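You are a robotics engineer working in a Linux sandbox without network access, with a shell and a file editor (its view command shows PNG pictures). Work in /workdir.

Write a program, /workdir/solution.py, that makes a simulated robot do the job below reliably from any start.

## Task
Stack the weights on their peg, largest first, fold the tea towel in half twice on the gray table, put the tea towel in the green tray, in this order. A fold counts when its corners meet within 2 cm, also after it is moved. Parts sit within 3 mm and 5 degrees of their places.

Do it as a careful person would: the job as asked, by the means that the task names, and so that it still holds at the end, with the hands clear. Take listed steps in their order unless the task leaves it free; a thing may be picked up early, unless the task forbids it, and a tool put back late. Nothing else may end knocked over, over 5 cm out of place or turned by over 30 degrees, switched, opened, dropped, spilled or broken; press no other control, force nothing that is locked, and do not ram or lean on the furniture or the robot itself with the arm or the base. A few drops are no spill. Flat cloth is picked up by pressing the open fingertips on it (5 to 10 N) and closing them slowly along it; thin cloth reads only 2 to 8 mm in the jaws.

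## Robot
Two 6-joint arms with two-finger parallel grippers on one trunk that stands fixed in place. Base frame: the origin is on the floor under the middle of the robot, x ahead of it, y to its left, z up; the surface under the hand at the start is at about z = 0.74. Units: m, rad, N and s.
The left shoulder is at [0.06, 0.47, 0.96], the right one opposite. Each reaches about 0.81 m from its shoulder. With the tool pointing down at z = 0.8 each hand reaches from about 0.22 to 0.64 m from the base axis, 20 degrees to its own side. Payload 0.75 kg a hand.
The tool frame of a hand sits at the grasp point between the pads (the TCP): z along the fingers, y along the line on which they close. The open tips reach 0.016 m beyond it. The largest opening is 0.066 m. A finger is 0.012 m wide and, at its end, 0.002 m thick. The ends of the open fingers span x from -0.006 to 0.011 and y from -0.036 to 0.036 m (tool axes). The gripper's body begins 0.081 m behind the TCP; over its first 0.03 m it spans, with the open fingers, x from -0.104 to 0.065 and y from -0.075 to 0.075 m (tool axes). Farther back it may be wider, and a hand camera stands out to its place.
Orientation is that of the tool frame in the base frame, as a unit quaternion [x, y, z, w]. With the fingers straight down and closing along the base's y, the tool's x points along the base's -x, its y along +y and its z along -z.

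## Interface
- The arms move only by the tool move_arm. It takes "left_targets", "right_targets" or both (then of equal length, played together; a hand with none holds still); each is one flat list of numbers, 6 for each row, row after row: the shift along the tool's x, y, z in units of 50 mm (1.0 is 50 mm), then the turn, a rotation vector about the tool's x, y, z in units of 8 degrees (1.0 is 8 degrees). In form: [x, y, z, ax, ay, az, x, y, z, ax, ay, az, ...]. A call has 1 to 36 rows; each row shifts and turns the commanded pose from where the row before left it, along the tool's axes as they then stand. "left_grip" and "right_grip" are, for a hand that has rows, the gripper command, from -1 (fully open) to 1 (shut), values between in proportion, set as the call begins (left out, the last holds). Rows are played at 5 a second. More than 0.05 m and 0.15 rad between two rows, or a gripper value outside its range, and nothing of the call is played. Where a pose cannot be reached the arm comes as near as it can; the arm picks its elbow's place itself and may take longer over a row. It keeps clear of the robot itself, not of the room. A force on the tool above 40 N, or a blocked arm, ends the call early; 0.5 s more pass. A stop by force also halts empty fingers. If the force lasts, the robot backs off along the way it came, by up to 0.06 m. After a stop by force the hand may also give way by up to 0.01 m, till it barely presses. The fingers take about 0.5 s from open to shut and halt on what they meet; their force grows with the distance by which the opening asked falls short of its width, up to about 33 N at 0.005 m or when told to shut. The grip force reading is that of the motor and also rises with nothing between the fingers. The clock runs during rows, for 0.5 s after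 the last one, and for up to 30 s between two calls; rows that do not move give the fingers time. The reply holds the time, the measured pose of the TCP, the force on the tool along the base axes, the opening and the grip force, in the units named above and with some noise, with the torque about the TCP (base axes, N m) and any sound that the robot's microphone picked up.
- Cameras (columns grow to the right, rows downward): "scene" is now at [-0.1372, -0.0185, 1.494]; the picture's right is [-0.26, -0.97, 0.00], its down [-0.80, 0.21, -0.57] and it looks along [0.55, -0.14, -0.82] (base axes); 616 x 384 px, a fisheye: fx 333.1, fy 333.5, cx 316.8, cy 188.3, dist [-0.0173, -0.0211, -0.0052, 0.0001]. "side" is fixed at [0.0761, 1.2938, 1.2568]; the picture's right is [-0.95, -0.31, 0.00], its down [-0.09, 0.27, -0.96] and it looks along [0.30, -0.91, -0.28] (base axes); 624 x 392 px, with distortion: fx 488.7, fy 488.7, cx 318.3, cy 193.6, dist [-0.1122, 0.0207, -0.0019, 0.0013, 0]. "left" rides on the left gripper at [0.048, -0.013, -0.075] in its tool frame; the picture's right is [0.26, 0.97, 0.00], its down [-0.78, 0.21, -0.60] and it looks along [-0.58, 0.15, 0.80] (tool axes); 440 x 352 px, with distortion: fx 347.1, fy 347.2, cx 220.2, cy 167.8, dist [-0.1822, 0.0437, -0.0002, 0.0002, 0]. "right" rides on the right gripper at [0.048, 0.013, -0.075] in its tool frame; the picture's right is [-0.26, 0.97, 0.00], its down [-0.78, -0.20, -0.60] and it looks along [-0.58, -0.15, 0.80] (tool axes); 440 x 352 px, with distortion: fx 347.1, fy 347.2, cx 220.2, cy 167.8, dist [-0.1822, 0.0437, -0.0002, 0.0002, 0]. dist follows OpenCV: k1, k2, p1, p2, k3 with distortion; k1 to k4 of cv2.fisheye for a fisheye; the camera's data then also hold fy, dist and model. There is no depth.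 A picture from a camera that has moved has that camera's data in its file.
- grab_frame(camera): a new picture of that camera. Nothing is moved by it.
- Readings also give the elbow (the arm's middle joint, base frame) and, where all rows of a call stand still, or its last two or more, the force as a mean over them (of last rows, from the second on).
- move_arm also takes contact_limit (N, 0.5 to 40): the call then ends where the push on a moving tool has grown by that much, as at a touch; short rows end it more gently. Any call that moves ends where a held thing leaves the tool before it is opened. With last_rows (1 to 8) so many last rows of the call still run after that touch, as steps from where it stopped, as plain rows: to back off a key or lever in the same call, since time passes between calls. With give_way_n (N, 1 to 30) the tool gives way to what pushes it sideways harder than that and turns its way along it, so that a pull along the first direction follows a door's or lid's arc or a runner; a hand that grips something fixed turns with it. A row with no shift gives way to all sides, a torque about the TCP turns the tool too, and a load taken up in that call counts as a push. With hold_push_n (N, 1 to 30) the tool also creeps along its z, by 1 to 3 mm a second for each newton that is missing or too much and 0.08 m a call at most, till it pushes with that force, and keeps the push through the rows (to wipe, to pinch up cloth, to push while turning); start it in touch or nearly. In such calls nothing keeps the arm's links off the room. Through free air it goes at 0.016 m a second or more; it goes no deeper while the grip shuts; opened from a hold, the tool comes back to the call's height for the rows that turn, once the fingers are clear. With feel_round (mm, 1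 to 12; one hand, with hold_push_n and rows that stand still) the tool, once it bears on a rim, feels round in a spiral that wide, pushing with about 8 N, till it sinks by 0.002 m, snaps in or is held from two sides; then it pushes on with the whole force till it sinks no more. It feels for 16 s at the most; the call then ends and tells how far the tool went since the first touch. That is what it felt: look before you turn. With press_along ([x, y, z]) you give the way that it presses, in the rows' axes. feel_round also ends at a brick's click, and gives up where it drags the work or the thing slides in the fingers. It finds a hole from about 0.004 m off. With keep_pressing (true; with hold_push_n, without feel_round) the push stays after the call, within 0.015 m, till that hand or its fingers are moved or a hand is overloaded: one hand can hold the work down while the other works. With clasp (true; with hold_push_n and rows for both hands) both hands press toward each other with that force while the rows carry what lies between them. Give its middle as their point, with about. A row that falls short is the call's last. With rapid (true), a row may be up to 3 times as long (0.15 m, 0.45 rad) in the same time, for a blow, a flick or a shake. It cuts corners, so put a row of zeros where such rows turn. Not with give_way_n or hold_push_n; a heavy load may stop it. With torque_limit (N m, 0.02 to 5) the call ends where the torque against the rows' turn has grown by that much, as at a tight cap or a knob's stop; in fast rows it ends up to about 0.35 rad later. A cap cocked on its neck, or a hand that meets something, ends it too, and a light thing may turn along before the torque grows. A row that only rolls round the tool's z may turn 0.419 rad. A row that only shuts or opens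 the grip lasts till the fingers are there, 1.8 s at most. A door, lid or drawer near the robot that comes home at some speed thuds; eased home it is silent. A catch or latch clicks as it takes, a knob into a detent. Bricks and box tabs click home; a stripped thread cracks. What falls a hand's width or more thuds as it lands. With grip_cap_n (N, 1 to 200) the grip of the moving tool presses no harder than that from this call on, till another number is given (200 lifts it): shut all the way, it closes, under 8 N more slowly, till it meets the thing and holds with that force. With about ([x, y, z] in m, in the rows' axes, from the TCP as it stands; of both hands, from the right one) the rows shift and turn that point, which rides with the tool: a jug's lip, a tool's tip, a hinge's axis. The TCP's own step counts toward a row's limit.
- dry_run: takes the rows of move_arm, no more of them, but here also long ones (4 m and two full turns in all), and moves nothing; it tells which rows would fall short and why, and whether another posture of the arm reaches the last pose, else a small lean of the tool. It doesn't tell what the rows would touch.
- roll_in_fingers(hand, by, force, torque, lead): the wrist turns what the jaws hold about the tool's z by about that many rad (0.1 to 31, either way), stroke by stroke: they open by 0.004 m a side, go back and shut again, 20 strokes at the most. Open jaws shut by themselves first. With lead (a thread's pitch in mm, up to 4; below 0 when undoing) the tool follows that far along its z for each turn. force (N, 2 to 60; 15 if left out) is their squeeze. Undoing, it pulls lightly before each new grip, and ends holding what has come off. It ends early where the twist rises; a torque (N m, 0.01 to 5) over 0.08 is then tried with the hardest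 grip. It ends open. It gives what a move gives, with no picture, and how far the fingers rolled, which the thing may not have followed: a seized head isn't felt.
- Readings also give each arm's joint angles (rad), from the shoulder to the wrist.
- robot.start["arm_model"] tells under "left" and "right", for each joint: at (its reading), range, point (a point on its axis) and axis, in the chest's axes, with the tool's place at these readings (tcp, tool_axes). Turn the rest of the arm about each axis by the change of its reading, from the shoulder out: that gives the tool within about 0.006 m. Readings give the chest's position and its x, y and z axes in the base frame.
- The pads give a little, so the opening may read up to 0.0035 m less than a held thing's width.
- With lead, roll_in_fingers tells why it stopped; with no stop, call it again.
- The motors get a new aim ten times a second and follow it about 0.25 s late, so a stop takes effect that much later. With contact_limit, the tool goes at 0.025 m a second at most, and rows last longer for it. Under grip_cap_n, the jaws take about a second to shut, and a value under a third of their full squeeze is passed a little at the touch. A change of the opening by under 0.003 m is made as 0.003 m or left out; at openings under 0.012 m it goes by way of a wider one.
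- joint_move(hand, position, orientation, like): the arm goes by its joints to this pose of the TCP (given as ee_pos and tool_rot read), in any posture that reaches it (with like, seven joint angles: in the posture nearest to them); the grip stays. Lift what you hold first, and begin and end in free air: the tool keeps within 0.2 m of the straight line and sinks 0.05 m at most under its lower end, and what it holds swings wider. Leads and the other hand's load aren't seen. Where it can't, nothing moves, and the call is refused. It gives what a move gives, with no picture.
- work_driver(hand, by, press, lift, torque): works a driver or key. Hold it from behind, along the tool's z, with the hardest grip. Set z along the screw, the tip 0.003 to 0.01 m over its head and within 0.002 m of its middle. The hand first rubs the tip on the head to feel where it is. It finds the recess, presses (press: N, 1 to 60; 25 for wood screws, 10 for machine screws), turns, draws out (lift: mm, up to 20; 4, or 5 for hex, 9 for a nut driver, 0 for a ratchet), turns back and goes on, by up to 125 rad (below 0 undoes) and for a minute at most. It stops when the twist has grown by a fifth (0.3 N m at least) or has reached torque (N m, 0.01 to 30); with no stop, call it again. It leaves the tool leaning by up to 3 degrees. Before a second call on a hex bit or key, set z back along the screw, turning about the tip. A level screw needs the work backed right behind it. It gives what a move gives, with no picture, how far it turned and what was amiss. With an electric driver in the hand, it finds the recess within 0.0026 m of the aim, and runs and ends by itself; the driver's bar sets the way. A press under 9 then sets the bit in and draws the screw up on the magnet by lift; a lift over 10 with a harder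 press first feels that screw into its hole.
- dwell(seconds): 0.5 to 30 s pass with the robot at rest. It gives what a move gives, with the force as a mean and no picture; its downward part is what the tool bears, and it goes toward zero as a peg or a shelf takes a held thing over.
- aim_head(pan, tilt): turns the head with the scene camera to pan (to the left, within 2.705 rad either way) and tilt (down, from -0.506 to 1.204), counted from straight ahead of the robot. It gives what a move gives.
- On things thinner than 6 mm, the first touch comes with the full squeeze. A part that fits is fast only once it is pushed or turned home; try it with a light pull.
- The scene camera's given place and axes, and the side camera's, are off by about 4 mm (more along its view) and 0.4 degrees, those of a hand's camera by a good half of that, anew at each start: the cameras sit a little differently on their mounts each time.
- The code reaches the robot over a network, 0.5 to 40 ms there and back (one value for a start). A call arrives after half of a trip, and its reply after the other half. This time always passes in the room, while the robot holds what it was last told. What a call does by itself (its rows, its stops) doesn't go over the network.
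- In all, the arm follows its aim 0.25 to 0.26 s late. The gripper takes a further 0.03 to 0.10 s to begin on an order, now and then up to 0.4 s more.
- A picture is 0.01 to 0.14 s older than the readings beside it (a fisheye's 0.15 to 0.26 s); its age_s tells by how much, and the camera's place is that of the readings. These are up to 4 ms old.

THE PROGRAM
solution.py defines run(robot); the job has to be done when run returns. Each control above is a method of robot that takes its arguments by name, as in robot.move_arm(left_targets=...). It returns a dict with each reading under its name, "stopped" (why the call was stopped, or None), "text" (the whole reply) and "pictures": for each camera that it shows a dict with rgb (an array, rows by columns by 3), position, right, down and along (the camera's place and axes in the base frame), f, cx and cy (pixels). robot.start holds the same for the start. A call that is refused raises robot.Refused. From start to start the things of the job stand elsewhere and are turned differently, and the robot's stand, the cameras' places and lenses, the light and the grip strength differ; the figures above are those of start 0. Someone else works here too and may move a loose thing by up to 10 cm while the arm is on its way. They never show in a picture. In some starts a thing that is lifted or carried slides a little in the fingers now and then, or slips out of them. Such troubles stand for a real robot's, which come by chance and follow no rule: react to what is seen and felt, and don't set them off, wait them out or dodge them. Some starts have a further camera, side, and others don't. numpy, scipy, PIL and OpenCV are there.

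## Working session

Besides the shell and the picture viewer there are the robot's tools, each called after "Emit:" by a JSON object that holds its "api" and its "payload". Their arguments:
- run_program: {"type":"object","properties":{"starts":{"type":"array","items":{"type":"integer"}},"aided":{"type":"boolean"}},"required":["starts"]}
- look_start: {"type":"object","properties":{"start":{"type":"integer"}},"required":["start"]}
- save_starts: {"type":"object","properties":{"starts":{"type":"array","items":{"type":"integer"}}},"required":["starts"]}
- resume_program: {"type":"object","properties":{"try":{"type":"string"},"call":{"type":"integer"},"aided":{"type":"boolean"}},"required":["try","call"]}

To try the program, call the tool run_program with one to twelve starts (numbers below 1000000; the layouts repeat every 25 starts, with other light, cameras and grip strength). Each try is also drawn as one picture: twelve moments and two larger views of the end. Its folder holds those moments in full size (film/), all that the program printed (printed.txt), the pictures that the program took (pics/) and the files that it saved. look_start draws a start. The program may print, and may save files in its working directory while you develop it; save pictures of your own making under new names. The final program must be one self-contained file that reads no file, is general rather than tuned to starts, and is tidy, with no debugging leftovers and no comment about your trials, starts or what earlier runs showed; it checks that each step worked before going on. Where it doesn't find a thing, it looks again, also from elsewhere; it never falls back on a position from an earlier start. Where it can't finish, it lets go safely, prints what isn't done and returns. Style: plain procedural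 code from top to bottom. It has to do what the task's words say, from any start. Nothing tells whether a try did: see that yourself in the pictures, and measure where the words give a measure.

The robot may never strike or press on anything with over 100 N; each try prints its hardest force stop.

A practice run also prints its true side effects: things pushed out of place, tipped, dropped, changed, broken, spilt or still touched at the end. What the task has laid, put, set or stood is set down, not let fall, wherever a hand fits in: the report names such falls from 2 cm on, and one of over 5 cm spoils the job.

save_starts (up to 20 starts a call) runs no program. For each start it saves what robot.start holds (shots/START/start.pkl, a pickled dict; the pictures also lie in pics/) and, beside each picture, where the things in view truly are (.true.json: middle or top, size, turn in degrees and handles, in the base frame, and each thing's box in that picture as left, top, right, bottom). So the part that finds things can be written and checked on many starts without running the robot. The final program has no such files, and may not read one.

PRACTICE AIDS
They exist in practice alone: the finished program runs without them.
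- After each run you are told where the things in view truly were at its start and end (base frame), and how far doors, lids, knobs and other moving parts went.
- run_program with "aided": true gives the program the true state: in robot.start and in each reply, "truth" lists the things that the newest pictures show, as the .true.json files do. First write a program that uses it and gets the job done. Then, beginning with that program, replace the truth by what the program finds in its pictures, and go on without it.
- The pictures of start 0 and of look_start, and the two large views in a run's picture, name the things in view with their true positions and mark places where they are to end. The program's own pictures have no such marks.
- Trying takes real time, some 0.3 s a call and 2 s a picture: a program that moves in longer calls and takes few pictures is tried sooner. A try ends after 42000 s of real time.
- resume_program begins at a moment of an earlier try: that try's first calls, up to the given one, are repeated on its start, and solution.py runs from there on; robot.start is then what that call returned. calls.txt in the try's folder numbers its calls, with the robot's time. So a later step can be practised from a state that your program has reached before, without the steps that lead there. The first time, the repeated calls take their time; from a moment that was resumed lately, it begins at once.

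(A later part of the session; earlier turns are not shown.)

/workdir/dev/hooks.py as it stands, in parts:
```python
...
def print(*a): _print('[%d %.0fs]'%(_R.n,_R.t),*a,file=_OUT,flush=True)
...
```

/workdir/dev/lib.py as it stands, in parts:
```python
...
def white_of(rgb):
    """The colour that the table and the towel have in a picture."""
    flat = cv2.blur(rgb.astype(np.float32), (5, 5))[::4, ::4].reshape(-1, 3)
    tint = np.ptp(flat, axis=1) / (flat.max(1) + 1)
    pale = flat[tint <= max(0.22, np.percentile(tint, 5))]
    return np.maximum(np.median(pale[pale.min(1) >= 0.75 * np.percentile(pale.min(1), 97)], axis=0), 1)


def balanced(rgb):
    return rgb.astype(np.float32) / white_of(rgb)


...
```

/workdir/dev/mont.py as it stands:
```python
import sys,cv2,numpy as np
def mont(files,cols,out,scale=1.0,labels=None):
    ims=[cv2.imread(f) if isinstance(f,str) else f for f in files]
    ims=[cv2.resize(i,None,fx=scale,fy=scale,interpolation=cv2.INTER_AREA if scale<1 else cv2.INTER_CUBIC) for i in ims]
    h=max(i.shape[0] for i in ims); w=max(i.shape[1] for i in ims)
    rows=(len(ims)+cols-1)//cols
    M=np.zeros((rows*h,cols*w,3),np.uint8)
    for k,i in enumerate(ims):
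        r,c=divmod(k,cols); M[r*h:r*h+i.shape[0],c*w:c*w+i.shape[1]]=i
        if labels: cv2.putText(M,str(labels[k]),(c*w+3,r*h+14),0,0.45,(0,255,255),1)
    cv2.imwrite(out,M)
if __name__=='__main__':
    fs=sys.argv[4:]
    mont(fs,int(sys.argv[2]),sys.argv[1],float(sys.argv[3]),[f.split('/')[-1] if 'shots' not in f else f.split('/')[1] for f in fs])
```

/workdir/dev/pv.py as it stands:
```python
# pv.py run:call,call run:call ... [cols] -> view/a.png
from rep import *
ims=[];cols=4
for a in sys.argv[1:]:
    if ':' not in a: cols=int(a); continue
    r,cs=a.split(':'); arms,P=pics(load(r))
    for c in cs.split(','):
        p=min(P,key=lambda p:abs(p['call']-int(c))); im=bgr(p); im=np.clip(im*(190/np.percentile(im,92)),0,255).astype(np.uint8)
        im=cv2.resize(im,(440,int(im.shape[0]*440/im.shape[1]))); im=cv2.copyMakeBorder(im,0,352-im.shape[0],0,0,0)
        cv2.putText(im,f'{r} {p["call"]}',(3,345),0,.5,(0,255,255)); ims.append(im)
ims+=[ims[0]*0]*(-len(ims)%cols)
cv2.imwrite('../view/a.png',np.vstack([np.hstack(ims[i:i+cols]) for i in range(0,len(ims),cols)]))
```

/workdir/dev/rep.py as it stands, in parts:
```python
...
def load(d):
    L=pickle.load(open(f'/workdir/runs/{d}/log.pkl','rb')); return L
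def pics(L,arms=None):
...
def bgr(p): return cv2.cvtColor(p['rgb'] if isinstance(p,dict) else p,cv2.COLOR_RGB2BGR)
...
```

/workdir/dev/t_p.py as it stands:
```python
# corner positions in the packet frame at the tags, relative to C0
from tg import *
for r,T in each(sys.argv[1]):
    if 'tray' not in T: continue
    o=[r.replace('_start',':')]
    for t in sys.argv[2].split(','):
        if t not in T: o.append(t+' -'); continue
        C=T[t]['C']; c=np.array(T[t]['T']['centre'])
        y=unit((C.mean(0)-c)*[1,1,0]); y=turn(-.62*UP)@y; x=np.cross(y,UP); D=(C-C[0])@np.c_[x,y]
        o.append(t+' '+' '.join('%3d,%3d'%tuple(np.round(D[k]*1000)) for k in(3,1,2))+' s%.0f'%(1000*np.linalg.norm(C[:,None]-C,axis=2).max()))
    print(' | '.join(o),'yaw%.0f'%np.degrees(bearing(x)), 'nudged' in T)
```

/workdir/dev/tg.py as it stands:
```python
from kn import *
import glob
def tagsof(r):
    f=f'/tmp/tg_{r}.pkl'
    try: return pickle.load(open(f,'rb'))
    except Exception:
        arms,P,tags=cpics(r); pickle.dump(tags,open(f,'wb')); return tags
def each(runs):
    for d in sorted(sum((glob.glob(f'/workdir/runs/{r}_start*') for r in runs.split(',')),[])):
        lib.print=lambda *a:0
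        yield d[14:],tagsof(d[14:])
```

Emit:
{"api": "run_program", "payload": {"starts": [50,52,54,56,60,90,67,68,69,71,72,84], "aided": true}}

```text
start 50: the program ran to its end; ended at 463 s after 343 calls; force stops 0; side effects: none; picture: runs/037_start50/film.png
truly, at the start (base frame, m): peg stand middle [0.592, 0.283, 0.795], turned -162.0 degrees; blue pattern weight middle [0.38, 0.424, 0.756], turned 70.0 degrees; orange pattern weight middle [0.428, 0.293, 0.756], turned 91.0 degrees; purple pattern weight middle [0.285, 0.287, 0.754], turned -162.0 degrees; yellow pattern weight middle [0.531, 0.411, 0.756], turned -64.0 degrees; red pattern weight middle [0.619, 0.416, 0.747], turned -62.0 degrees; tea towel middle [0.482, -0.017, 0.741], its own corners [[0.321, 0.213, 0.741], [0.322, -0.23, 0.741], [0.637, -0.24, 0.742], [0.637, 0.203, 0.741]], 100% lying open; gray table top [0.632, -0.18, 0.74], turned 90.0 degrees; linen tray top [0.487, -0.432, 0.744], turned -101.0 degrees; weights board middle [0.442, 0.338, 0.744], turned 91.0 degrees
truly, at the end (base frame, m): peg stand middle [0.572, 0.283, 0.795], turned -161.0 degrees; blue pattern weight middle [0.571, 0.284, 0.768], turned 84.0 degrees; orange pattern weight middle [0.572, 0.283, 0.782], turned 165.0 degrees; purple pattern weight middle [0.572, 0.284, 0.796], turned -71.0 degrees; yellow pattern weight middle [0.572, 0.284, 0.81], turned -82.0 degrees; red pattern weight middle [0.61, 0.417, 0.754], turned -1.0 degrees; tea towel middle [0.482, -0.017, 0.741], its own corners [[0.321, 0.213, 0.741], [0.322, -0.23, 0.741], [0.637, -0.24, 0.742], [0.637, 0.203, 0.741]], 100% lying open; gray table top [0.632, -0.18, 0.74], turned 90.0 degrees; linen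 tray top [0.487, -0.432, 0.744], turned -101.0 degrees; green tray middle [0.487, -0.432, 0.755], turned -101.0 degrees

start 52: the program ran to its end; ended at 442 s after 345 calls; force stops 0; side effects: none; picture: runs/037_start52/film.png
truly, at the start (base frame, m): peg stand middle [0.672, 0.37, 0.793], turned 82.0 degrees; blue pattern weight middle [0.339, 0.391, 0.753], turned 134.0 degrees; orange pattern weight middle [0.497, 0.255, 0.756], turned -150.0 degrees; purple pattern weight middle [0.423, 0.314, 0.756], turned -87.0 degrees; yellow pattern weight middle [0.489, 0.384, 0.756], turned 88.0 degrees; red pattern weight middle [0.546, 0.4, 0.756], turned 56.0 degrees; tea towel middle [0.557, -0.019, 0.741], its own corners [[0.396, 0.211, 0.741], [0.397, -0.232, 0.741], [0.712, -0.242, 0.742], [0.712, 0.201, 0.741]], 100% lying open; gray table top [0.682, -0.18, 0.74], turned 90.0 degrees; linen tray top [0.644, -0.424, 0.744], turned -99.0 degrees; weights board middle [0.503, 0.338, 0.744], turned 88.0 degrees
truly, at the end (base frame, m): peg stand middle [0.631, 0.368, 0.795], turned 82.0 degrees; blue pattern weight middle [0.631, 0.368, 0.768], turned -88.0 degrees; orange pattern weight middle [0.63, 0.368, 0.782], turned 149.0 degrees; purple pattern weight middle [0.63, 0.369, 0.796], turned -65.0 degrees; yellow pattern weight middle [0.63, 0.369, 0.81], turned 98.0 degrees; red pattern weight middle [0.63, 0.369, 0.824], turned 54.0 degrees; tea towel middle [0.657, -0.439, 0.748], its own corners [[0.588, -0.323, 0.745], [0.588, -0.333, 0.749], [0.579, -0.331, 0.751], [0.588, -0.338, 0.745]], 26% lying open; gray table top [0.682, -0.18, 0.74], turned 90.0 degrees; linen tray top [0.644, -0.424, 0.744], turned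 -99.0 degrees

start 54: the program ran to its end; ended at 533 s after 444 calls; force stops 0; side effects: none; picture: runs/037_start54/film.png
truly, at the start (base frame, m): peg stand middle [0.602, 0.235, 0.795], turned -173.0 degrees; blue pattern weight middle [0.33, 0.34, 0.756], turned 20.0 degrees; orange pattern weight middle [0.441, 0.261, 0.756], turned -120.0 degrees; purple pattern weight middle [0.334, 0.24, 0.756], turned 56.0 degrees; yellow pattern weight middle [0.521, 0.308, 0.756], turned -160.0 degrees; red pattern weight middle [0.606, 0.359, 0.756], turned 78.0 degrees; tea towel middle [0.482, -0.069, 0.741], its own corners [[0.319, 0.16, 0.741], [0.324, -0.283, 0.741], [0.639, -0.291, 0.742], [0.635, 0.152, 0.741]], 100% lying open; gray table top [0.632, -0.23, 0.74], turned 90.0 degrees; linen tray top [0.562, -0.475, 0.744], turned -83.0 degrees; weights board middle [0.468, 0.285, 0.744], turned 90.0 degrees
truly, at the end (base frame, m): peg stand middle [0.598, 0.236, 0.795], turned -173.0 degrees; blue pattern weight middle [0.597, 0.237, 0.768], turned 85.0 degrees; orange pattern weight middle [0.598, 0.237, 0.782], turned -97.0 degrees; purple pattern weight middle [0.598, 0.237, 0.796], turned 107.0 degrees; yellow pattern weight middle [0.597, 0.237, 0.81], turned -151.0 degrees; red pattern weight middle [0.599, 0.236, 0.824], turned 106.0 degrees; tea towel middle [0.571, -0.487, 0.748], its own corners [[0.472, -0.395, 0.745], [0.473, -0.406, 0.749], [0.467, -0.405, 0.751], [0.475, -0.412, 0.745]], 27% lying open; gray table top [0.632, -0.23, 0.74], turned 90.0 degrees; linen tray top [0.562, -0.475, 0.744], turned -83.0 degrees; green tray middle [0.562, -0.475, 0.755], turned -83.0 degrees

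start 56: the program ran to its end; ended at 462 s after 366 calls; force stops 0; side effects: none; picture: runs/037_start56/film.png
truly, at the start (base frame, m): peg stand middle [0.615, 0.306, 0.792], turned -143.0 degrees; blue pattern weight middle [0.395, 0.423, 0.756], turned 66.0 degrees; orange pattern weight middle [0.461, 0.315, 0.756], turned -173.0 degrees; purple pattern weight middle [0.288, 0.399, 0.754], turned 76.0 degrees; yellow pattern weight middle [0.573, 0.448, 0.756], turned -101.0 degrees; red pattern weight middle [0.506, 0.416, 0.756], turned -159.0 degrees; tea towel middle [0.471, 0.047, 0.741], its own corners [[0.309, 0.277, 0.741], [0.312, -0.166, 0.741], [0.627, -0.176, 0.742], [0.625, 0.268, 0.741]], 100% lying open; gray table top [0.632, -0.13, 0.74], turned 90.0 degrees; linen tray top [0.578, -0.355, 0.744], turned -108.0 degrees; weights board middle [0.444, 0.391, 0.744], turned 91.0 degrees
truly, at the end (base frame, m): peg stand middle [0.578, 0.328, 0.795], turned -144.0 degrees; blue pattern weight middle [0.578, 0.327, 0.768], turned 58.0 degrees; orange pattern weight middle [0.578, 0.327, 0.782], turned -167.0 degrees; purple pattern weight middle [0.578, 0.328, 0.796], turned -159.0 degrees; yellow pattern weight middle [0.579, 0.327, 0.81], turned -124.0 degrees; red pattern weight middle [0.578, 0.327, 0.824], turned -167.0 degrees; tea towel middle [0.586, -0.362, 0.749], its own corners [[0.513, -0.25, 0.745], [0.513, -0.257, 0.749], [0.503, -0.258, 0.751], [0.515, -0.265, 0.745]], 26% lying open; gray table top [0.632, -0.13, 0.74], turned 90.0 degrees; linen tray top [0.578, -0.355, 0.744], turned -108.0 degrees; weights board middle [0.444, 0.391, 0.744], turned 91.0 degrees

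start 60: the program ran to its end; ended at 429 s after 315 calls; force stops 0; side effects: pw red on the floor; picture: runs/037_start60/film.png
truly, at the start (base frame, m): peg stand middle [0.617, 0.24, 0.792], turned -57.0 degrees; blue pattern weight middle [0.453, 0.34, 0.756], turned 21.0 degrees; orange pattern weight middle [0.441, 0.24, 0.754], turned 91.0 degrees; purple pattern weight middle [0.294, 0.302, 0.754], turned 67.0 degrees; yellow pattern weight middle [0.615, 0.379, 0.752], turned -8.0 degrees; red pattern weight middle [0.538, 0.448, 0.753], turned -175.0 degrees; tea towel middle [0.471, -0.003, 0.741], its own corners [[0.309, 0.227, 0.741], [0.312, -0.216, 0.741], [0.627, -0.226, 0.742], [0.625, 0.218, 0.741]], 100% lying open; gray table top [0.632, -0.18, 0.74], turned 90.0 degrees; linen tray top [0.613, -0.431, 0.744], turned -102.0 degrees; weights board middle [0.451, 0.343, 0.744], turned 92.0 degrees
truly, at the end (base frame, m): peg stand middle [0.59, 0.271, 0.795], turned -57.0 degrees; blue pattern weight middle [0.59, 0.271, 0.768], turned 28.0 degrees; orange pattern weight middle [0.59, 0.27, 0.782], turned -19.0 degrees; purple pattern weight middle [0.589, 0.271, 0.796], turned -138.0 degrees; yellow pattern weight middle [0.59, 0.271, 0.81], turned -40.0 degrees; red pattern weight middle [-0.307, 1.432, 0.014], turned 49.0 degrees; tea towel middle [0.471, -0.003, 0.741], its own corners [[0.309, 0.227, 0.741], [0.312, -0.216, 0.741], [0.627, -0.226, 0.742], [0.625, 0.218, 0.741]], 100% lying open; gray table top [0.632, -0.18, 0.74], turned 90.0 degrees; linen tray top [0.613, -0.431, 0.744], turned -102.0 degrees; weights board middle [0.451, 0.343, 0.744], turned 92.0 degrees

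start 90: the program ran to its end; ended at 559 s after 420 calls; force stops 1, the hardest at 56 N; side effects: none; picture: runs/037_start90/film.png
truly, at the start (base frame, m): peg stand middle [0.54, 0.232, 0.793], turned 91.0 degrees; blue pattern weight middle [0.32, 0.391, 0.756], turned 89.0 degrees; orange pattern weight middle [0.369, 0.316, 0.756], turned 165.0 degrees; purple pattern weight middle [0.29, 0.321, 0.756], turned 108.0 degrees; yellow pattern weight middle [0.407, 0.428, 0.756], turned -141.0 degrees; red pattern weight middle [0.301, 0.257, 0.756], turned 171.0 degrees; tea towel middle [0.421, -0.003, 0.741], its own corners [[0.259, 0.227, 0.741], [0.261, -0.217, 0.741], [0.577, -0.226, 0.742], [0.575, 0.217, 0.741]], 100% lying open; gray table top [0.582, -0.18, 0.74], turned 90.0 degrees; linen tray top [0.437, -0.404, 0.744], turned -102.0 degrees; weights board middle [0.419, 0.344, 0.744], turned 89.0 degrees
truly, at the end (base frame, m): peg stand middle [0.546, 0.275, 0.795], turned 93.0 degrees; blue pattern weight middle [0.545, 0.276, 0.768], turned 157.0 degrees; orange pattern weight middle [0.547, 0.275, 0.782], turned 112.0 degrees; purple pattern weight middle [0.546, 0.276, 0.796], turned -22.0 degrees; yellow pattern weight middle [0.545, 0.276, 0.81], turned 170.0 degrees; red pattern weight middle [0.545, 0.275, 0.824], turned 50.0 degrees; tea towel middle [0.445, -0.408, 0.748], its own corners [[0.383, -0.287, 0.745], [0.381, -0.299, 0.749], [0.371, -0.301, 0.751], [0.382, -0.302, 0.745]], 26% lying open; gray table top [0.582, -0.18, 0.74], turned 90.0 degrees; linen tray top [0.437, -0.404, 0.744], turned -102.0 degrees; green tray middle [0.437, -0.404, 0.755], turned -102.0 degrees; weights board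 middle [0.422, 0.342, 0.744], turned 89.0 degrees

start 67: the program ran to its end; ended at 52 s after 40 calls; force stops 0; side effects: none; picture: runs/037_start67/film.png
truly, at the start (base frame, m): peg stand middle [0.622, 0.411, 0.792], turned -68.0 degrees; blue pattern weight middle [0.281, 0.365, 0.752], turned -99.0 degrees; orange pattern weight middle [0.427, 0.277, 0.756], turned 156.0 degrees; purple pattern weight middle [0.454, 0.367, 0.756], turned 149.0 degrees; yellow pattern weight middle [0.365, 0.373, 0.756], turned -59.0 degrees; red pattern weight middle [0.283, 0.266, 0.747], turned -105.0 degrees; tea towel middle [0.501, -0.015, 0.741], its own corners [[0.336, 0.212, 0.741], [0.345, -0.23, 0.741], [0.66, -0.235, 0.742], [0.652, 0.208, 0.741]], 100% lying open; gray table top [0.632, -0.18, 0.74], turned 90.0 degrees; linen tray top [0.534, -0.411, 0.744], turned -100.0 degrees; weights board middle [0.452, 0.345, 0.744], turned 90.0 degrees
truly, at the end (base frame, m): peg stand middle [0.622, 0.411, 0.792], turned -68.0 degrees; blue pattern weight middle [0.281, 0.365, 0.752], turned -99.0 degrees; orange pattern weight middle [0.427, 0.277, 0.756], turned 156.0 degrees; purple pattern weight middle [0.454, 0.367, 0.756], turned 149.0 degrees; yellow pattern weight middle [0.365, 0.373, 0.756], turned -59.0 degrees; red pattern weight middle [0.283, 0.266, 0.747], turned -105.0 degrees; tea towel middle [0.501, -0.015, 0.741], its own corners [[0.336, 0.212, 0.741], [0.345, -0.23, 0.741], [0.66, -0.235, 0.742], [0.652, 0.208, 0.741]], 100% lying open; gray table top [0.632, -0.18, 0.74], turned 90.0 degrees; linen tray top [0.534, -0.411, 0.744], turned -100.0 degrees; green tray middle [0.534, -0.411, 0.755], turned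 -100.0 degrees; weights board middle [0.452, 0.345, 0.744], turned 90.0 degrees
pixels[..., 0], pixels[..., 1], cv2.INTER_LINEAR, borderValue=(outside,) * 4)
           ~~~~~~~~~^^^^^^^^^^^^^^^^^^^^^^^^^^^^^^^^^^^^^^^^^^^^^^^^^^^^^^^^^^^^^^^^^^^^^^^^^^^^^^^^^^^^^
cv2.error: OpenCV(4.12.0) /io/opencv/modules/imgproc/src/imgwarp.cpp:1713: error: (-215:Assertion failed) dst.cols < SHRT_MAX && dst.rows < SHRT_MAX && src.cols < SHRT_MAX && src.rows < SHRT_MAX in function 'remap'

start 68: the program ran to its end; ended at 486 s after 379 calls; force stops 0; side effects: none; picture: runs/037_start68/film.png
truly, at the start (base frame, m): peg stand middle [0.617, 0.402, 0.793], turned -54.0 degrees; blue pattern weight middle [0.306, 0.373, 0.756], turned -26.0 degrees; orange pattern weight middle [0.44, 0.299, 0.756], turned 90.0 degrees; purple pattern weight middle [0.3, 0.244, 0.754], turned 97.0 degrees; yellow pattern weight middle [0.423, 0.402, 0.756], turned -178.0 degrees; red pattern weight middle [0.464, 0.233, 0.747], turned -128.0 degrees; tea towel middle [0.471, -0.003, 0.741], its own corners [[0.309, 0.227, 0.741], [0.311, -0.217, 0.741], [0.627, -0.226, 0.742], [0.625, 0.217, 0.741]], 100% lying open; gray table top [0.632, -0.18, 0.74], turned 90.0 degrees; linen tray top [0.52, -0.4, 0.744], turned -86.0 degrees; weights board middle [0.454, 0.345, 0.744], turned 90.0 degrees
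truly, at the end (base frame, m): peg stand middle [0.581, 0.4, 0.795], turned -54.0 degrees; blue pattern weight middle [0.58, 0.4, 0.768], turned 66.0 degrees; orange pattern weight middle [0.581, 0.399, 0.782], turned 107.0 degrees; purple pattern weight middle [0.58, 0.4, 0.796], turned -115.0 degrees; yellow pattern weight middle [0.581, 0.401, 0.81], turned 176.0 degrees; red pattern weight middle [0.58, 0.399, 0.824], turned 135.0 degrees; tea towel middle [0.529, -0.409, 0.749], its own corners [[0.428, -0.321, 0.745], [0.433, -0.327, 0.749], [0.422, -0.334, 0.751], [0.432, -0.333, 0.745]], 26% lying open; gray table top [0.632, -0.18, 0.74], turned 90.0 degrees; linen tray top [0.52, -0.4, 0.744], turned -86.0 degrees; green tray middle [0.52, -0.4, 0.755], turned -86.0 degrees; weights board middle [0.454, 0.345, 0.744], turned 90.0 degrees

start 69: the program ran to its end; ended at 416 s after 337 calls; force stops 0; side effects: none; picture: runs/037_start69/film.png
truly, at the start (base frame, m): peg stand middle [0.601, 0.33, 0.795], turned -34.0 degrees; blue pattern weight middle [0.326, 0.388, 0.756], turned -156.0 degrees; orange pattern weight middle [0.455, 0.302, 0.756], turned 27.0 degrees; purple pattern weight middle [0.448, 0.424, 0.756], turned 86.0 degrees; yellow pattern weight middle [0.558, 0.423, 0.756], turned 2.0 degrees; red pattern weight middle [0.619, 0.441, 0.756], turned -167.0 degrees; tea towel middle [0.458, 0.031, 0.741], its own corners [[0.296, 0.261, 0.741], [0.299, -0.182, 0.741], [0.614, -0.191, 0.742], [0.612, 0.252, 0.741]], 100% lying open; gray table top [0.632, -0.13, 0.74], turned 90.0 degrees; linen tray top [0.507, -0.335, 0.744], turned -92.0 degrees; weights board middle [0.472, 0.388, 0.744], turned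 86.0 degrees; green tray middle [0.507, -0.335, 0.755], turned -92.0 degrees
truly, at the end (base frame, m): peg stand middle [0.602, 0.329, 0.795], turned -34.0 degrees; blue pattern weight middle [0.602, 0.329, 0.768], turned -91.0 degrees; orange pattern weight middle [0.601, 0.33, 0.782], turned 35.0 degrees; purple pattern weight middle [0.601, 0.329, 0.796], turned 86.0 degrees; yellow pattern weight middle [0.601, 0.329, 0.81], turned -16.0 degrees; red pattern weight middle [0.601, 0.33, 0.824], turned -169.0 degrees; tea towel middle [0.507, -0.342, 0.75], its own corners [[0.416, -0.242, 0.745], [0.418, -0.256, 0.749], [0.408, -0.258, 0.751], [0.418, -0.256, 0.745]], 26% lying open; gray table top [0.632, -0.13, 0.74], turned 90.0 degrees; linen tray top [0.508, -0.336, 0.744], turned -92.0 degrees; weights board middle [0.472, 0.388, 0.744], turned 86.0 degrees

start 71: the program ran to its end; ended at 432 s after 334 calls; force stops 0; side effects: none; picture: runs/037_start71/film.png
truly, at the start (base frame, m): peg stand middle [0.592, 0.293, 0.795], turned -138.0 degrees; blue pattern weight middle [0.299, 0.386, 0.753], turned -100.0 degrees; orange pattern weight middle [0.298, 0.305, 0.753], turned -84.0 degrees; purple pattern weight middle [0.479, 0.322, 0.756], turned 51.0 degrees; yellow pattern weight middle [0.421, 0.395, 0.756], turned -155.0 degrees; red pattern weight middle [0.454, 0.237, 0.752], turned 122.0 degrees; tea towel middle [0.471, -0.003, 0.741], its own corners [[0.309, 0.227, 0.741], [0.312, -0.216, 0.741], [0.627, -0.226, 0.742], [0.625, 0.218, 0.741]], 100% lying open; gray table top [0.632, -0.18, 0.74], turned 90.0 degrees; linen tray top [0.507, -0.419, 0.744], turned -93.0 degrees; weights board middle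 [0.465, 0.342, 0.744], turned 88.0 degrees
truly, at the end (base frame, m): peg stand middle [0.59, 0.293, 0.795], turned -138.0 degrees; blue pattern weight middle [0.59, 0.293, 0.768], turned 30.0 degrees; orange pattern weight middle [0.59, 0.292, 0.782], turned 59.0 degrees; purple pattern weight middle [0.59, 0.293, 0.796], turned 61.0 degrees; yellow pattern weight middle [0.59, 0.294, 0.81], turned -162.0 degrees; red pattern weight middle [0.591, 0.292, 0.824], turned 16.0 degrees; tea towel middle [0.514, -0.437, 0.749], its own corners [[0.422, -0.338, 0.745], [0.426, -0.348, 0.749], [0.414, -0.353, 0.751], [0.423, -0.353, 0.745]], 26% lying open; gray table top [0.632, -0.18, 0.74], turned 90.0 degrees; linen tray top [0.507, -0.419, 0.744], turned -93.0 degrees; green tray middle [0.507, -0.419, 0.755], turned -93.0 degrees

start 72: the program ran to its end; ended at 437 s after 355 calls; force stops 0; side effects: none; picture: runs/037_start72/film.png
truly, at the start (base frame, m): peg stand middle [0.6, 0.307, 0.795], turned -117.0 degrees; blue pattern weight middle [0.387, 0.432, 0.756], turned 123.0 degrees; orange pattern weight middle [0.487, 0.35, 0.756], turned 90.0 degrees; purple pattern weight middle [0.354, 0.337, 0.756], turned -51.0 degrees; yellow pattern weight middle [0.498, 0.414, 0.756], turned 54.0 degrees; red pattern weight middle [0.605, 0.471, 0.756], turned 175.0 degrees; tea towel middle [0.521, 0.047, 0.741], its own corners [[0.359, 0.277, 0.741], [0.362, -0.166, 0.741], [0.677, -0.175, 0.742], [0.675, 0.268, 0.741]], 100% lying open; gray table top [0.682, -0.13, 0.74], turned 90.0 degrees; linen tray top [0.562, -0.393, 0.744], turned -106.0 degrees; weights board middle [0.502, 0.395, 0.744], turned 90.0 degrees
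truly, at the end (base frame, m): peg stand middle [0.599, 0.347, 0.795], turned -117.0 degrees; blue pattern weight middle [0.599, 0.347, 0.768], turned 142.0 degrees; orange pattern weight middle [0.599, 0.348, 0.782], turned 93.0 degrees; purple pattern weight middle [0.6, 0.347, 0.796], turned 3.0 degrees; yellow pattern weight middle [0.598, 0.348, 0.81], turned 48.0 degrees; red pattern weight middle [0.599, 0.348, 0.824], turned 166.0 degrees; tea towel middle [0.567, -0.398, 0.749], its own corners [[0.504, -0.278, 0.745], [0.506, -0.288, 0.749], [0.497, -0.287, 0.751], [0.503, -0.293, 0.745]], 26% lying open; gray table top [0.682, -0.13, 0.74], turned 90.0 degrees; linen tray top [0.562, -0.393, 0.744], turned -106.0 degrees; weights board middle [0.502, 0.395, 0.744], turned 90.0 degrees

start 84: the program ran to its end; ended at 406 s after 329 calls; force stops 0; side effects: none; picture: runs/037_start84/film.png
truly, at the start (base frame, m): peg stand middle [0.317, 0.406, 0.795], turned -172.0 degrees; blue pattern weight middle [0.456, 0.31, 0.756], turned -177.0 degrees; orange pattern weight middle [0.614, 0.393, 0.753], turned 12.0 degrees; purple pattern weight middle [0.338, 0.278, 0.756], turned -174.0 degrees; yellow pattern weight middle [0.613, 0.316, 0.753], turned -90.0 degrees; red pattern weight middle [0.427, 0.252, 0.756], turned -97.0 degrees; tea towel middle [0.479, -0.013, 0.741], its own corners [[0.314, 0.214, 0.741], [0.323, -0.229, 0.741], [0.638, -0.233, 0.742], [0.63, 0.209, 0.741]], 100% lying open; gray table top [0.632, -0.18, 0.74], turned 90.0 degrees; linen tray top [0.591, -0.407, 0.744], turned -66.0 degrees; weights board middle [0.452, 0.345, 0.744], turned 90.0 degrees
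truly, at the end (base frame, m): peg stand middle [0.317, 0.405, 0.795], turned -172.0 degrees; blue pattern weight middle [0.317, 0.405, 0.768], turned -127.0 degrees; orange pattern weight middle [0.317, 0.406, 0.782], turned -17.0 degrees; purple pattern weight middle [0.316, 0.406, 0.796], turned -110.0 degrees; yellow pattern weight middle [0.316, 0.406, 0.81], turned -150.0 degrees; red pattern weight middle [0.316, 0.405, 0.824], turned -80.0 degrees; tea towel middle [0.613, -0.421, 0.749], its own corners [[0.496, -0.361, 0.745], [0.496, -0.371, 0.748], [0.488, -0.364, 0.751], [0.504, -0.377, 0.745]], 27% lying open; gray table top [0.632, -0.18, 0.74], turned 90.0 degrees; linen tray top [0.591, -0.407, 0.744], turned -66.0 degrees; weights board middle [0.452, 0.345, 0.744], turned 90.0 degrees
```

```bash
cd /workdir/dev; python3 t_p.py 037 fold2,tray; python3 wsum.py 037 50 60 90 54 2>&1 | cut -c1-250; tail -22 ../runs/037_start67/out.txt | cut -c1-160; grep -v " fit " ../runs/037_start50/out.txt | tail -22 | cut -c1-200;  grep -v " fit " ../runs/037_start60/out.txt | tail -16 | cut -c1-200
```

```text
037:52 | fold2   0,-12   6, -8   1, -1 s13 | tray   1,-15   0,-10  -9, -8 s15 yaw-2 False
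037:54 | fold2  -1,-14   3, -8   0,  1 s16 | tray  -1,-17  -2,-11  -7, -8 s17 yaw15 False
037:56 | fold2   2,-12   3, -6  -4,  1 s16 | tray   2,-15   0, -7 -10, -8 s15 yaw0 False
037:68 | fold2   0,-12   5, -5  -1,  0 s13 | tray   1,-13   3, -7  -9,-11 s16 yaw16 False
037:69 | fold2  -2,-13   2,-13  -3, -3 s14 | tray  -1,-14  -1,-14 -11,-14 s19 yaw10 False
037:71 | fold2  -1,-13   6, -9  -1,  0 s14 | tray  -2,-15   2,-11 -11,-13 s18 yaw11 False
037:72 | fold2   1,-13   6, -9   2, -2 s13 | tray   0,-15   3,-10  -6,-10 s15 yaw-5 False
037:84 | fold2  -1,-13  -1, -9  -6,  0 s15 | tray  -1,-18  -5, -9  -8,  1 s21 yaw30 False
037:90 | fold2   0,-15   4,-10   0, -6 s15 | tray   0,-15  -1,-12 -11,-15 s19 yaw-5 True
== 037_start50
48 peg[0,0,0]t0 moved
67 peg[-21,1,0]t0 blu[-1,0,0]p9 in[1,0,82] seat[0,-1,17]
104 peg[-20,0,1]t0 ora[-1,0,2]p5 in[0,0,84] seat[0,0,33]
138 peg[-19,0,0]t1 pur[-1,1,2]p20 STOP@151(nd): the held thing left the tool;) SOUND@151
165 peg[-19,0,1]t1 pur[0,0,1]p10 in[0,1,84] seat[0,0,48]
208 peg[-18,0,1]t1 yel[-1,0,1]p10 in[0,1,83] seat[1,1,62]
245 peg[-18,1,1]t1 red[1,0,1]p9 STOP@258(d): the held thing left the tool; ) SOUND@258
280 peg[-18,1,1]t1
[38 44s] crossing 0.25 [ 621.  -183.5  742. ] [ 7. -5.  0.]
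[38 44s] misfit [0.76 0.12 0.16 0.17 0.14 0.14 0.29 0.13 0.08 0.12 0.11 0.14 0.13 0.13 0.12 0.12 0.1  0.19 0.25 0.18 0.16 0.13 0.08]
[38 44s] head 4 [[3,2,0],[4,3,0],[2,3,0],[3,2,0]]
[40 52s] Traceback (most recent call last):
  File "solution.py", line 1667, in run
    try: _run(_R)
         ~~~~^^^^
  File "solution.py", line 1625, in run
    stand = stack_weights(robot, arms[0], head)
  File "solution.py", line 1197, in stack_weights
    places = {kind: (spot(picture, kind, level) + [anywhere])[0] for kind in RADIUS}
                     ~~~~^^^^^^^^^^^^^^^^^^^^^^
  File "solution.py", line 833, in spot
    contrast = np.linalg.norm(sample(picture["lab"], inner) - sample(picture["lab"], outer), axis=2)
                              ~~~~~~^^^^^^^^^^^^^^^^^^^^^^^
  File "solution.py", line 154, in sample
    return cv2.remap(image, pixels[..., 0], pixels[..., 1], cv2.INTER_LINEAR, borderValue=(outside,) * 4)
           ~~~~~~~~~^^^^^^^^^^^^^^^^^^^^^^^^^^^^^^^^^^^^^^^^^^^^^^^^^^^^^^^^^^^^^^^^^^^^^^^^^^^^^^^^^^^^^
cv2.error: OpenCV(4.12.0) /io/opencv/modules/imgproc/src/imgwarp.cpp:1713: error: (-215:Assertion failed) dst.cols < SHRT_MAX && dst.rows < SHRT_MAX && src.cols


[40 52s] real 176 s, cpu 10 s
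[208 280s] ## peg stand w66.0 F [-2,1,0] err [4.8,-2.0,1.0] tilt 1/0
[212 284s] ## seen yellow w66.0 F [-4,0,0] err [4.4,-1.3,-1.0] tilt 3/0
[212 284s] grasp yellow 17 0.02 0.15
[214 288s] ## ready yellow w66.0 F [1,-1,2] err [4.3,-1.9,-0.9] tilt 2/0
[217 292s] ## at yellow w52.9 F [-3,0,1] inhand [3.0,0.0,11.3] [-9.7  0.3] err [3.8,-2.5,-1.8] tilt 2/0
[220 295s] ## held yellow w36.1 F [1,0,-3] inhand [2.2,-0.2,12.4] [-9.5 -0.8] err [4.7,-2.6,-2.5] tilt 2/0
[229 304s] ## over yellow w35.9 F [5,-1,-2] inhand [2.0,-0.1,12.8] [-9.2 -0.3] est [2.8,0.4,104.2] err [4.2,-2.2,-1.7] tilt 3/1 true [2,1,107] 0
[231 307s] ## in yellow w35.9 F [2,0,1] est [0.0,0.8,83.4] err [3.9,-2.0,-1.6] tilt 3/1 true [0,1,86] 0
[233 309s] ## seat yellow w35.9 F [-6,0,1] est [0.7,0.6,62.1] err [4.1,-2.3,-1.9] tilt 2/1 true [1,1,65] 0
[241 318s] ## seen yellow w66.0 F [-6,2,-1] err [3.9,-1.6,-0.4] tilt 2/0
[245 323s] ## peg stand w66.0 F [-4,1,-1] err [4.6,-1.4,0.9] tilt 1/0
[249 328s] ## seen red w66.0 F [-6,1,-2] err [4.8,-1.9,-1.6] tilt 3/0
[249 328s] grasp red 18 0.72 0.15
[251 331s] ## ready red w66.0 F [2,0,1] err [5.1,-2.2,-1.3] tilt 2/0
[254 335s] ## at red w46.0 F [-5,0,2] inhand [3.0,-0.0,11.3] [-9.1  0. ] err [5.5,-1.6,-1.4] tilt 2/0
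[257 338s] ## held red w28.3 F [6,0,-3] inhand [3.7,0.0,12.7] [-9.3  0.3] err [5.6,-2.8,-2.5] tilt 2/0
[258 341s]    [call 258 stopped: stopped in row 7 (left hand): the held thing left the tool; the commanded pose is now the measured one]
[258 341s]    [call 258 heard: thud]
[276 365s] ## seen yellow w65.8 F [-5,2,-1] err [3.8,-1.5,-0.3] tilt 1/0
[280 371s] ## peg stand w65.8 F [4,-1,0] err [4.5,-1.6,0.8] tilt 1/0
[342 460s] Not done: stacking the weights, folding the tea towel, putting the tea towel in the tray (the red weight is not to be found).
[343 464s] real 1375 s, cpu 45 s
[230 312s] ## over yellow w36.3 F [0,-1,0] inhand [3.1,-0.2,14.5] [-15.8  -1.3] est [0.3,-0.5,103.0] err [-2.9,0.6,-4.6] tilt 2/2 true [-1,0,106] 0
[232 314s] ## in yellow w36.3 F [0,0,1] est [2.4,-1.3,88.4] err [-3.6,0.7,-4.1] tilt 3/1 true [1,-1,91] 0
[234 316s] ## seat yellow w36.3 F [-1,1,1] est [1.9,-1.1,65.8] err [-3.7,-0.2,-4.7] tilt 2/2 true [1,0,69] 0
[242 324s] ## seen yellow w65.9 F [-7,2,-1] err [-4.3,1.1,-2.4] tilt 2/0
[246 330s] ## peg stand w65.9 F [2,-1,1] err [-4.3,1.3,-1.0] tilt 1/0
[250 335s] ## seen red w65.9 F [-4,-1,-2] err [-3.5,2.8,-4.1] tilt 27/29
[250 335s] grasp red 7 2.14 0.15
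[252 340s] ## ready red w65.9 F [-1,0,2] err [-5.6,2.5,-3.7] tilt 24/29
[258 347s] ## at red w46.0 F [-4,-1,2] inhand [3.0,0.0,11.3] [-11.2   1.7] err [-5.2,1.5,-3.2] tilt 24/29
[261 350s] ## held red w28.9 F [3,0,-3] inhand [4.3,-0.3,12.4] [-10.4   1.6] err [-5.9,1.6,-4.4] tilt 25/29
[262 352s]    [call 262 stopped: stopped in row 6 (left hand): the held thing left the tool; the commanded pose is now the measured one]
[262 352s]    [call 262 heard: thud, thud]
[272 367s] ## seen yellow w65.9 F [-6,2,0] err [-4.2,1.3,-2.4] tilt 2/0
[276 373s] ## peg stand w65.9 F [-7,3,0] err [-4.4,1.7,-1.0] tilt 2/0
[314 426s] Not done: stacking the weights, folding the tea towel, putting the tea towel in the tray (the red weight is not to be found).
[315 429s] real 1348 s, cpu 40 s
```

```bash
cd /workdir/dev && awk -F'[][ ]' '$2>=258' ../runs/037_start50/out.txt | cut -c1-120; python3 pv.py 037_start50:266,282,284,286 037_start50:288,290,292,294 4; cp ../view/a.png ../view/b.png; python3 - <<'E'
from rep import *
arms,P=pics(load('037_start67')); p=P[-1]; im=bgr(p); print(white_of(p['rgb']))
b=cv2.imread('../view/b.png'); b=cv2.resize(b,None,fx=.7,fy=.7)
bal=(np.clip(balanced(p['rgb'])*.8,0,1)*255).astype(np.uint8)
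cv2.imwrite('../view/a.png',np.vstack([b,np.hstack([im,bgr(bal)])[:,:b.shape[1]]]))
arms,P=pics(load('037_start50')); print(P[-1]['T']['red pattern weight'])
E
```

```text
[258 341s]    [call 258 stopped: stopped in row 7 (left hand): the held thing left the tool; the commanded pose is now t
[258 341s]    [call 258 heard: thud]
[264 348s] fit [0.29 0.32 0.15] [-4.2 -0.   0.2] [  6.9 -29.3]
[268 354s] fit [0.25 0.23 0.04] [-2.2  3.3  1.6] [-20.5 -30.9]
[272 360s] fit [0.26 0.28 0.17] [-0.5  2.9  0.2] [-27.2 -14.5]
[276 365s] fit [0.79 0.84 0.62] [-2.5  1.1 -1.2] [-1.2  0.5]
[276 365s] ## seen yellow w65.8 F [-5,2,-1] err [3.8,-1.5,-0.3] tilt 1/0
[280 371s] fit [0.91] [ 0.3 -1.3  1.1] [-1.1 -0.5]
[280 371s] ## peg stand w65.8 F [4,-1,0] err [4.5,-1.6,0.8] tilt 1/0
[284 376s] fit [0.44 0.51 0.36] [-1.  -3.3  2.3] [-23.7  27.6]
[288 382s] fit [0.44 0.52 0.45] [-1.2 -3.6  2.8] [-19.6  26.9]
[292 388s] fit [0.43 0.49 0.39] [-0.6 -2.5  1.1] [-19.9  28.3]
[298 398s] fit [0.46 0.64 0.19] [-2.4  2.3  4.5] [-13.7 -41.5]
[302 404s] fit [0.46 0.53 0.39] [-1.6 -3.8  3.8] [-23.3  24.7]
[306 410s] fit [0.52 0.55 0.3 ] [-3.3 -3.   2.5] [-18.9  30.1]
[330 443s] fit [0.4  0.55 0.35] [-1.6 -2.2  0.4] [-25.6  31.2]
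[334 448s] fit [0.45 0.54 0.39] [-2.3 -2.4  0.8] [-24.3  27.1]
[338 454s] fit [0.45 0.54 0.37] [-0.7 -3.   0.2] [-0.6 33.7]
[342 460s] Not done: stacking the weights, folding the tea towel, putting the tea towel in the tray (the red weight is n
[343 464s] real 1375 s, cpu 45 s
[191.48 188.24 179.2 ]
{'name': 'red pattern weight', 'centre': [0.61, 0.417, 0.754], 'size': [0.03, 0.029, 0.014], 'yaw': -1.0, 'tilt': 90, 'foot_top_z': [0.734, 0.775]}
```

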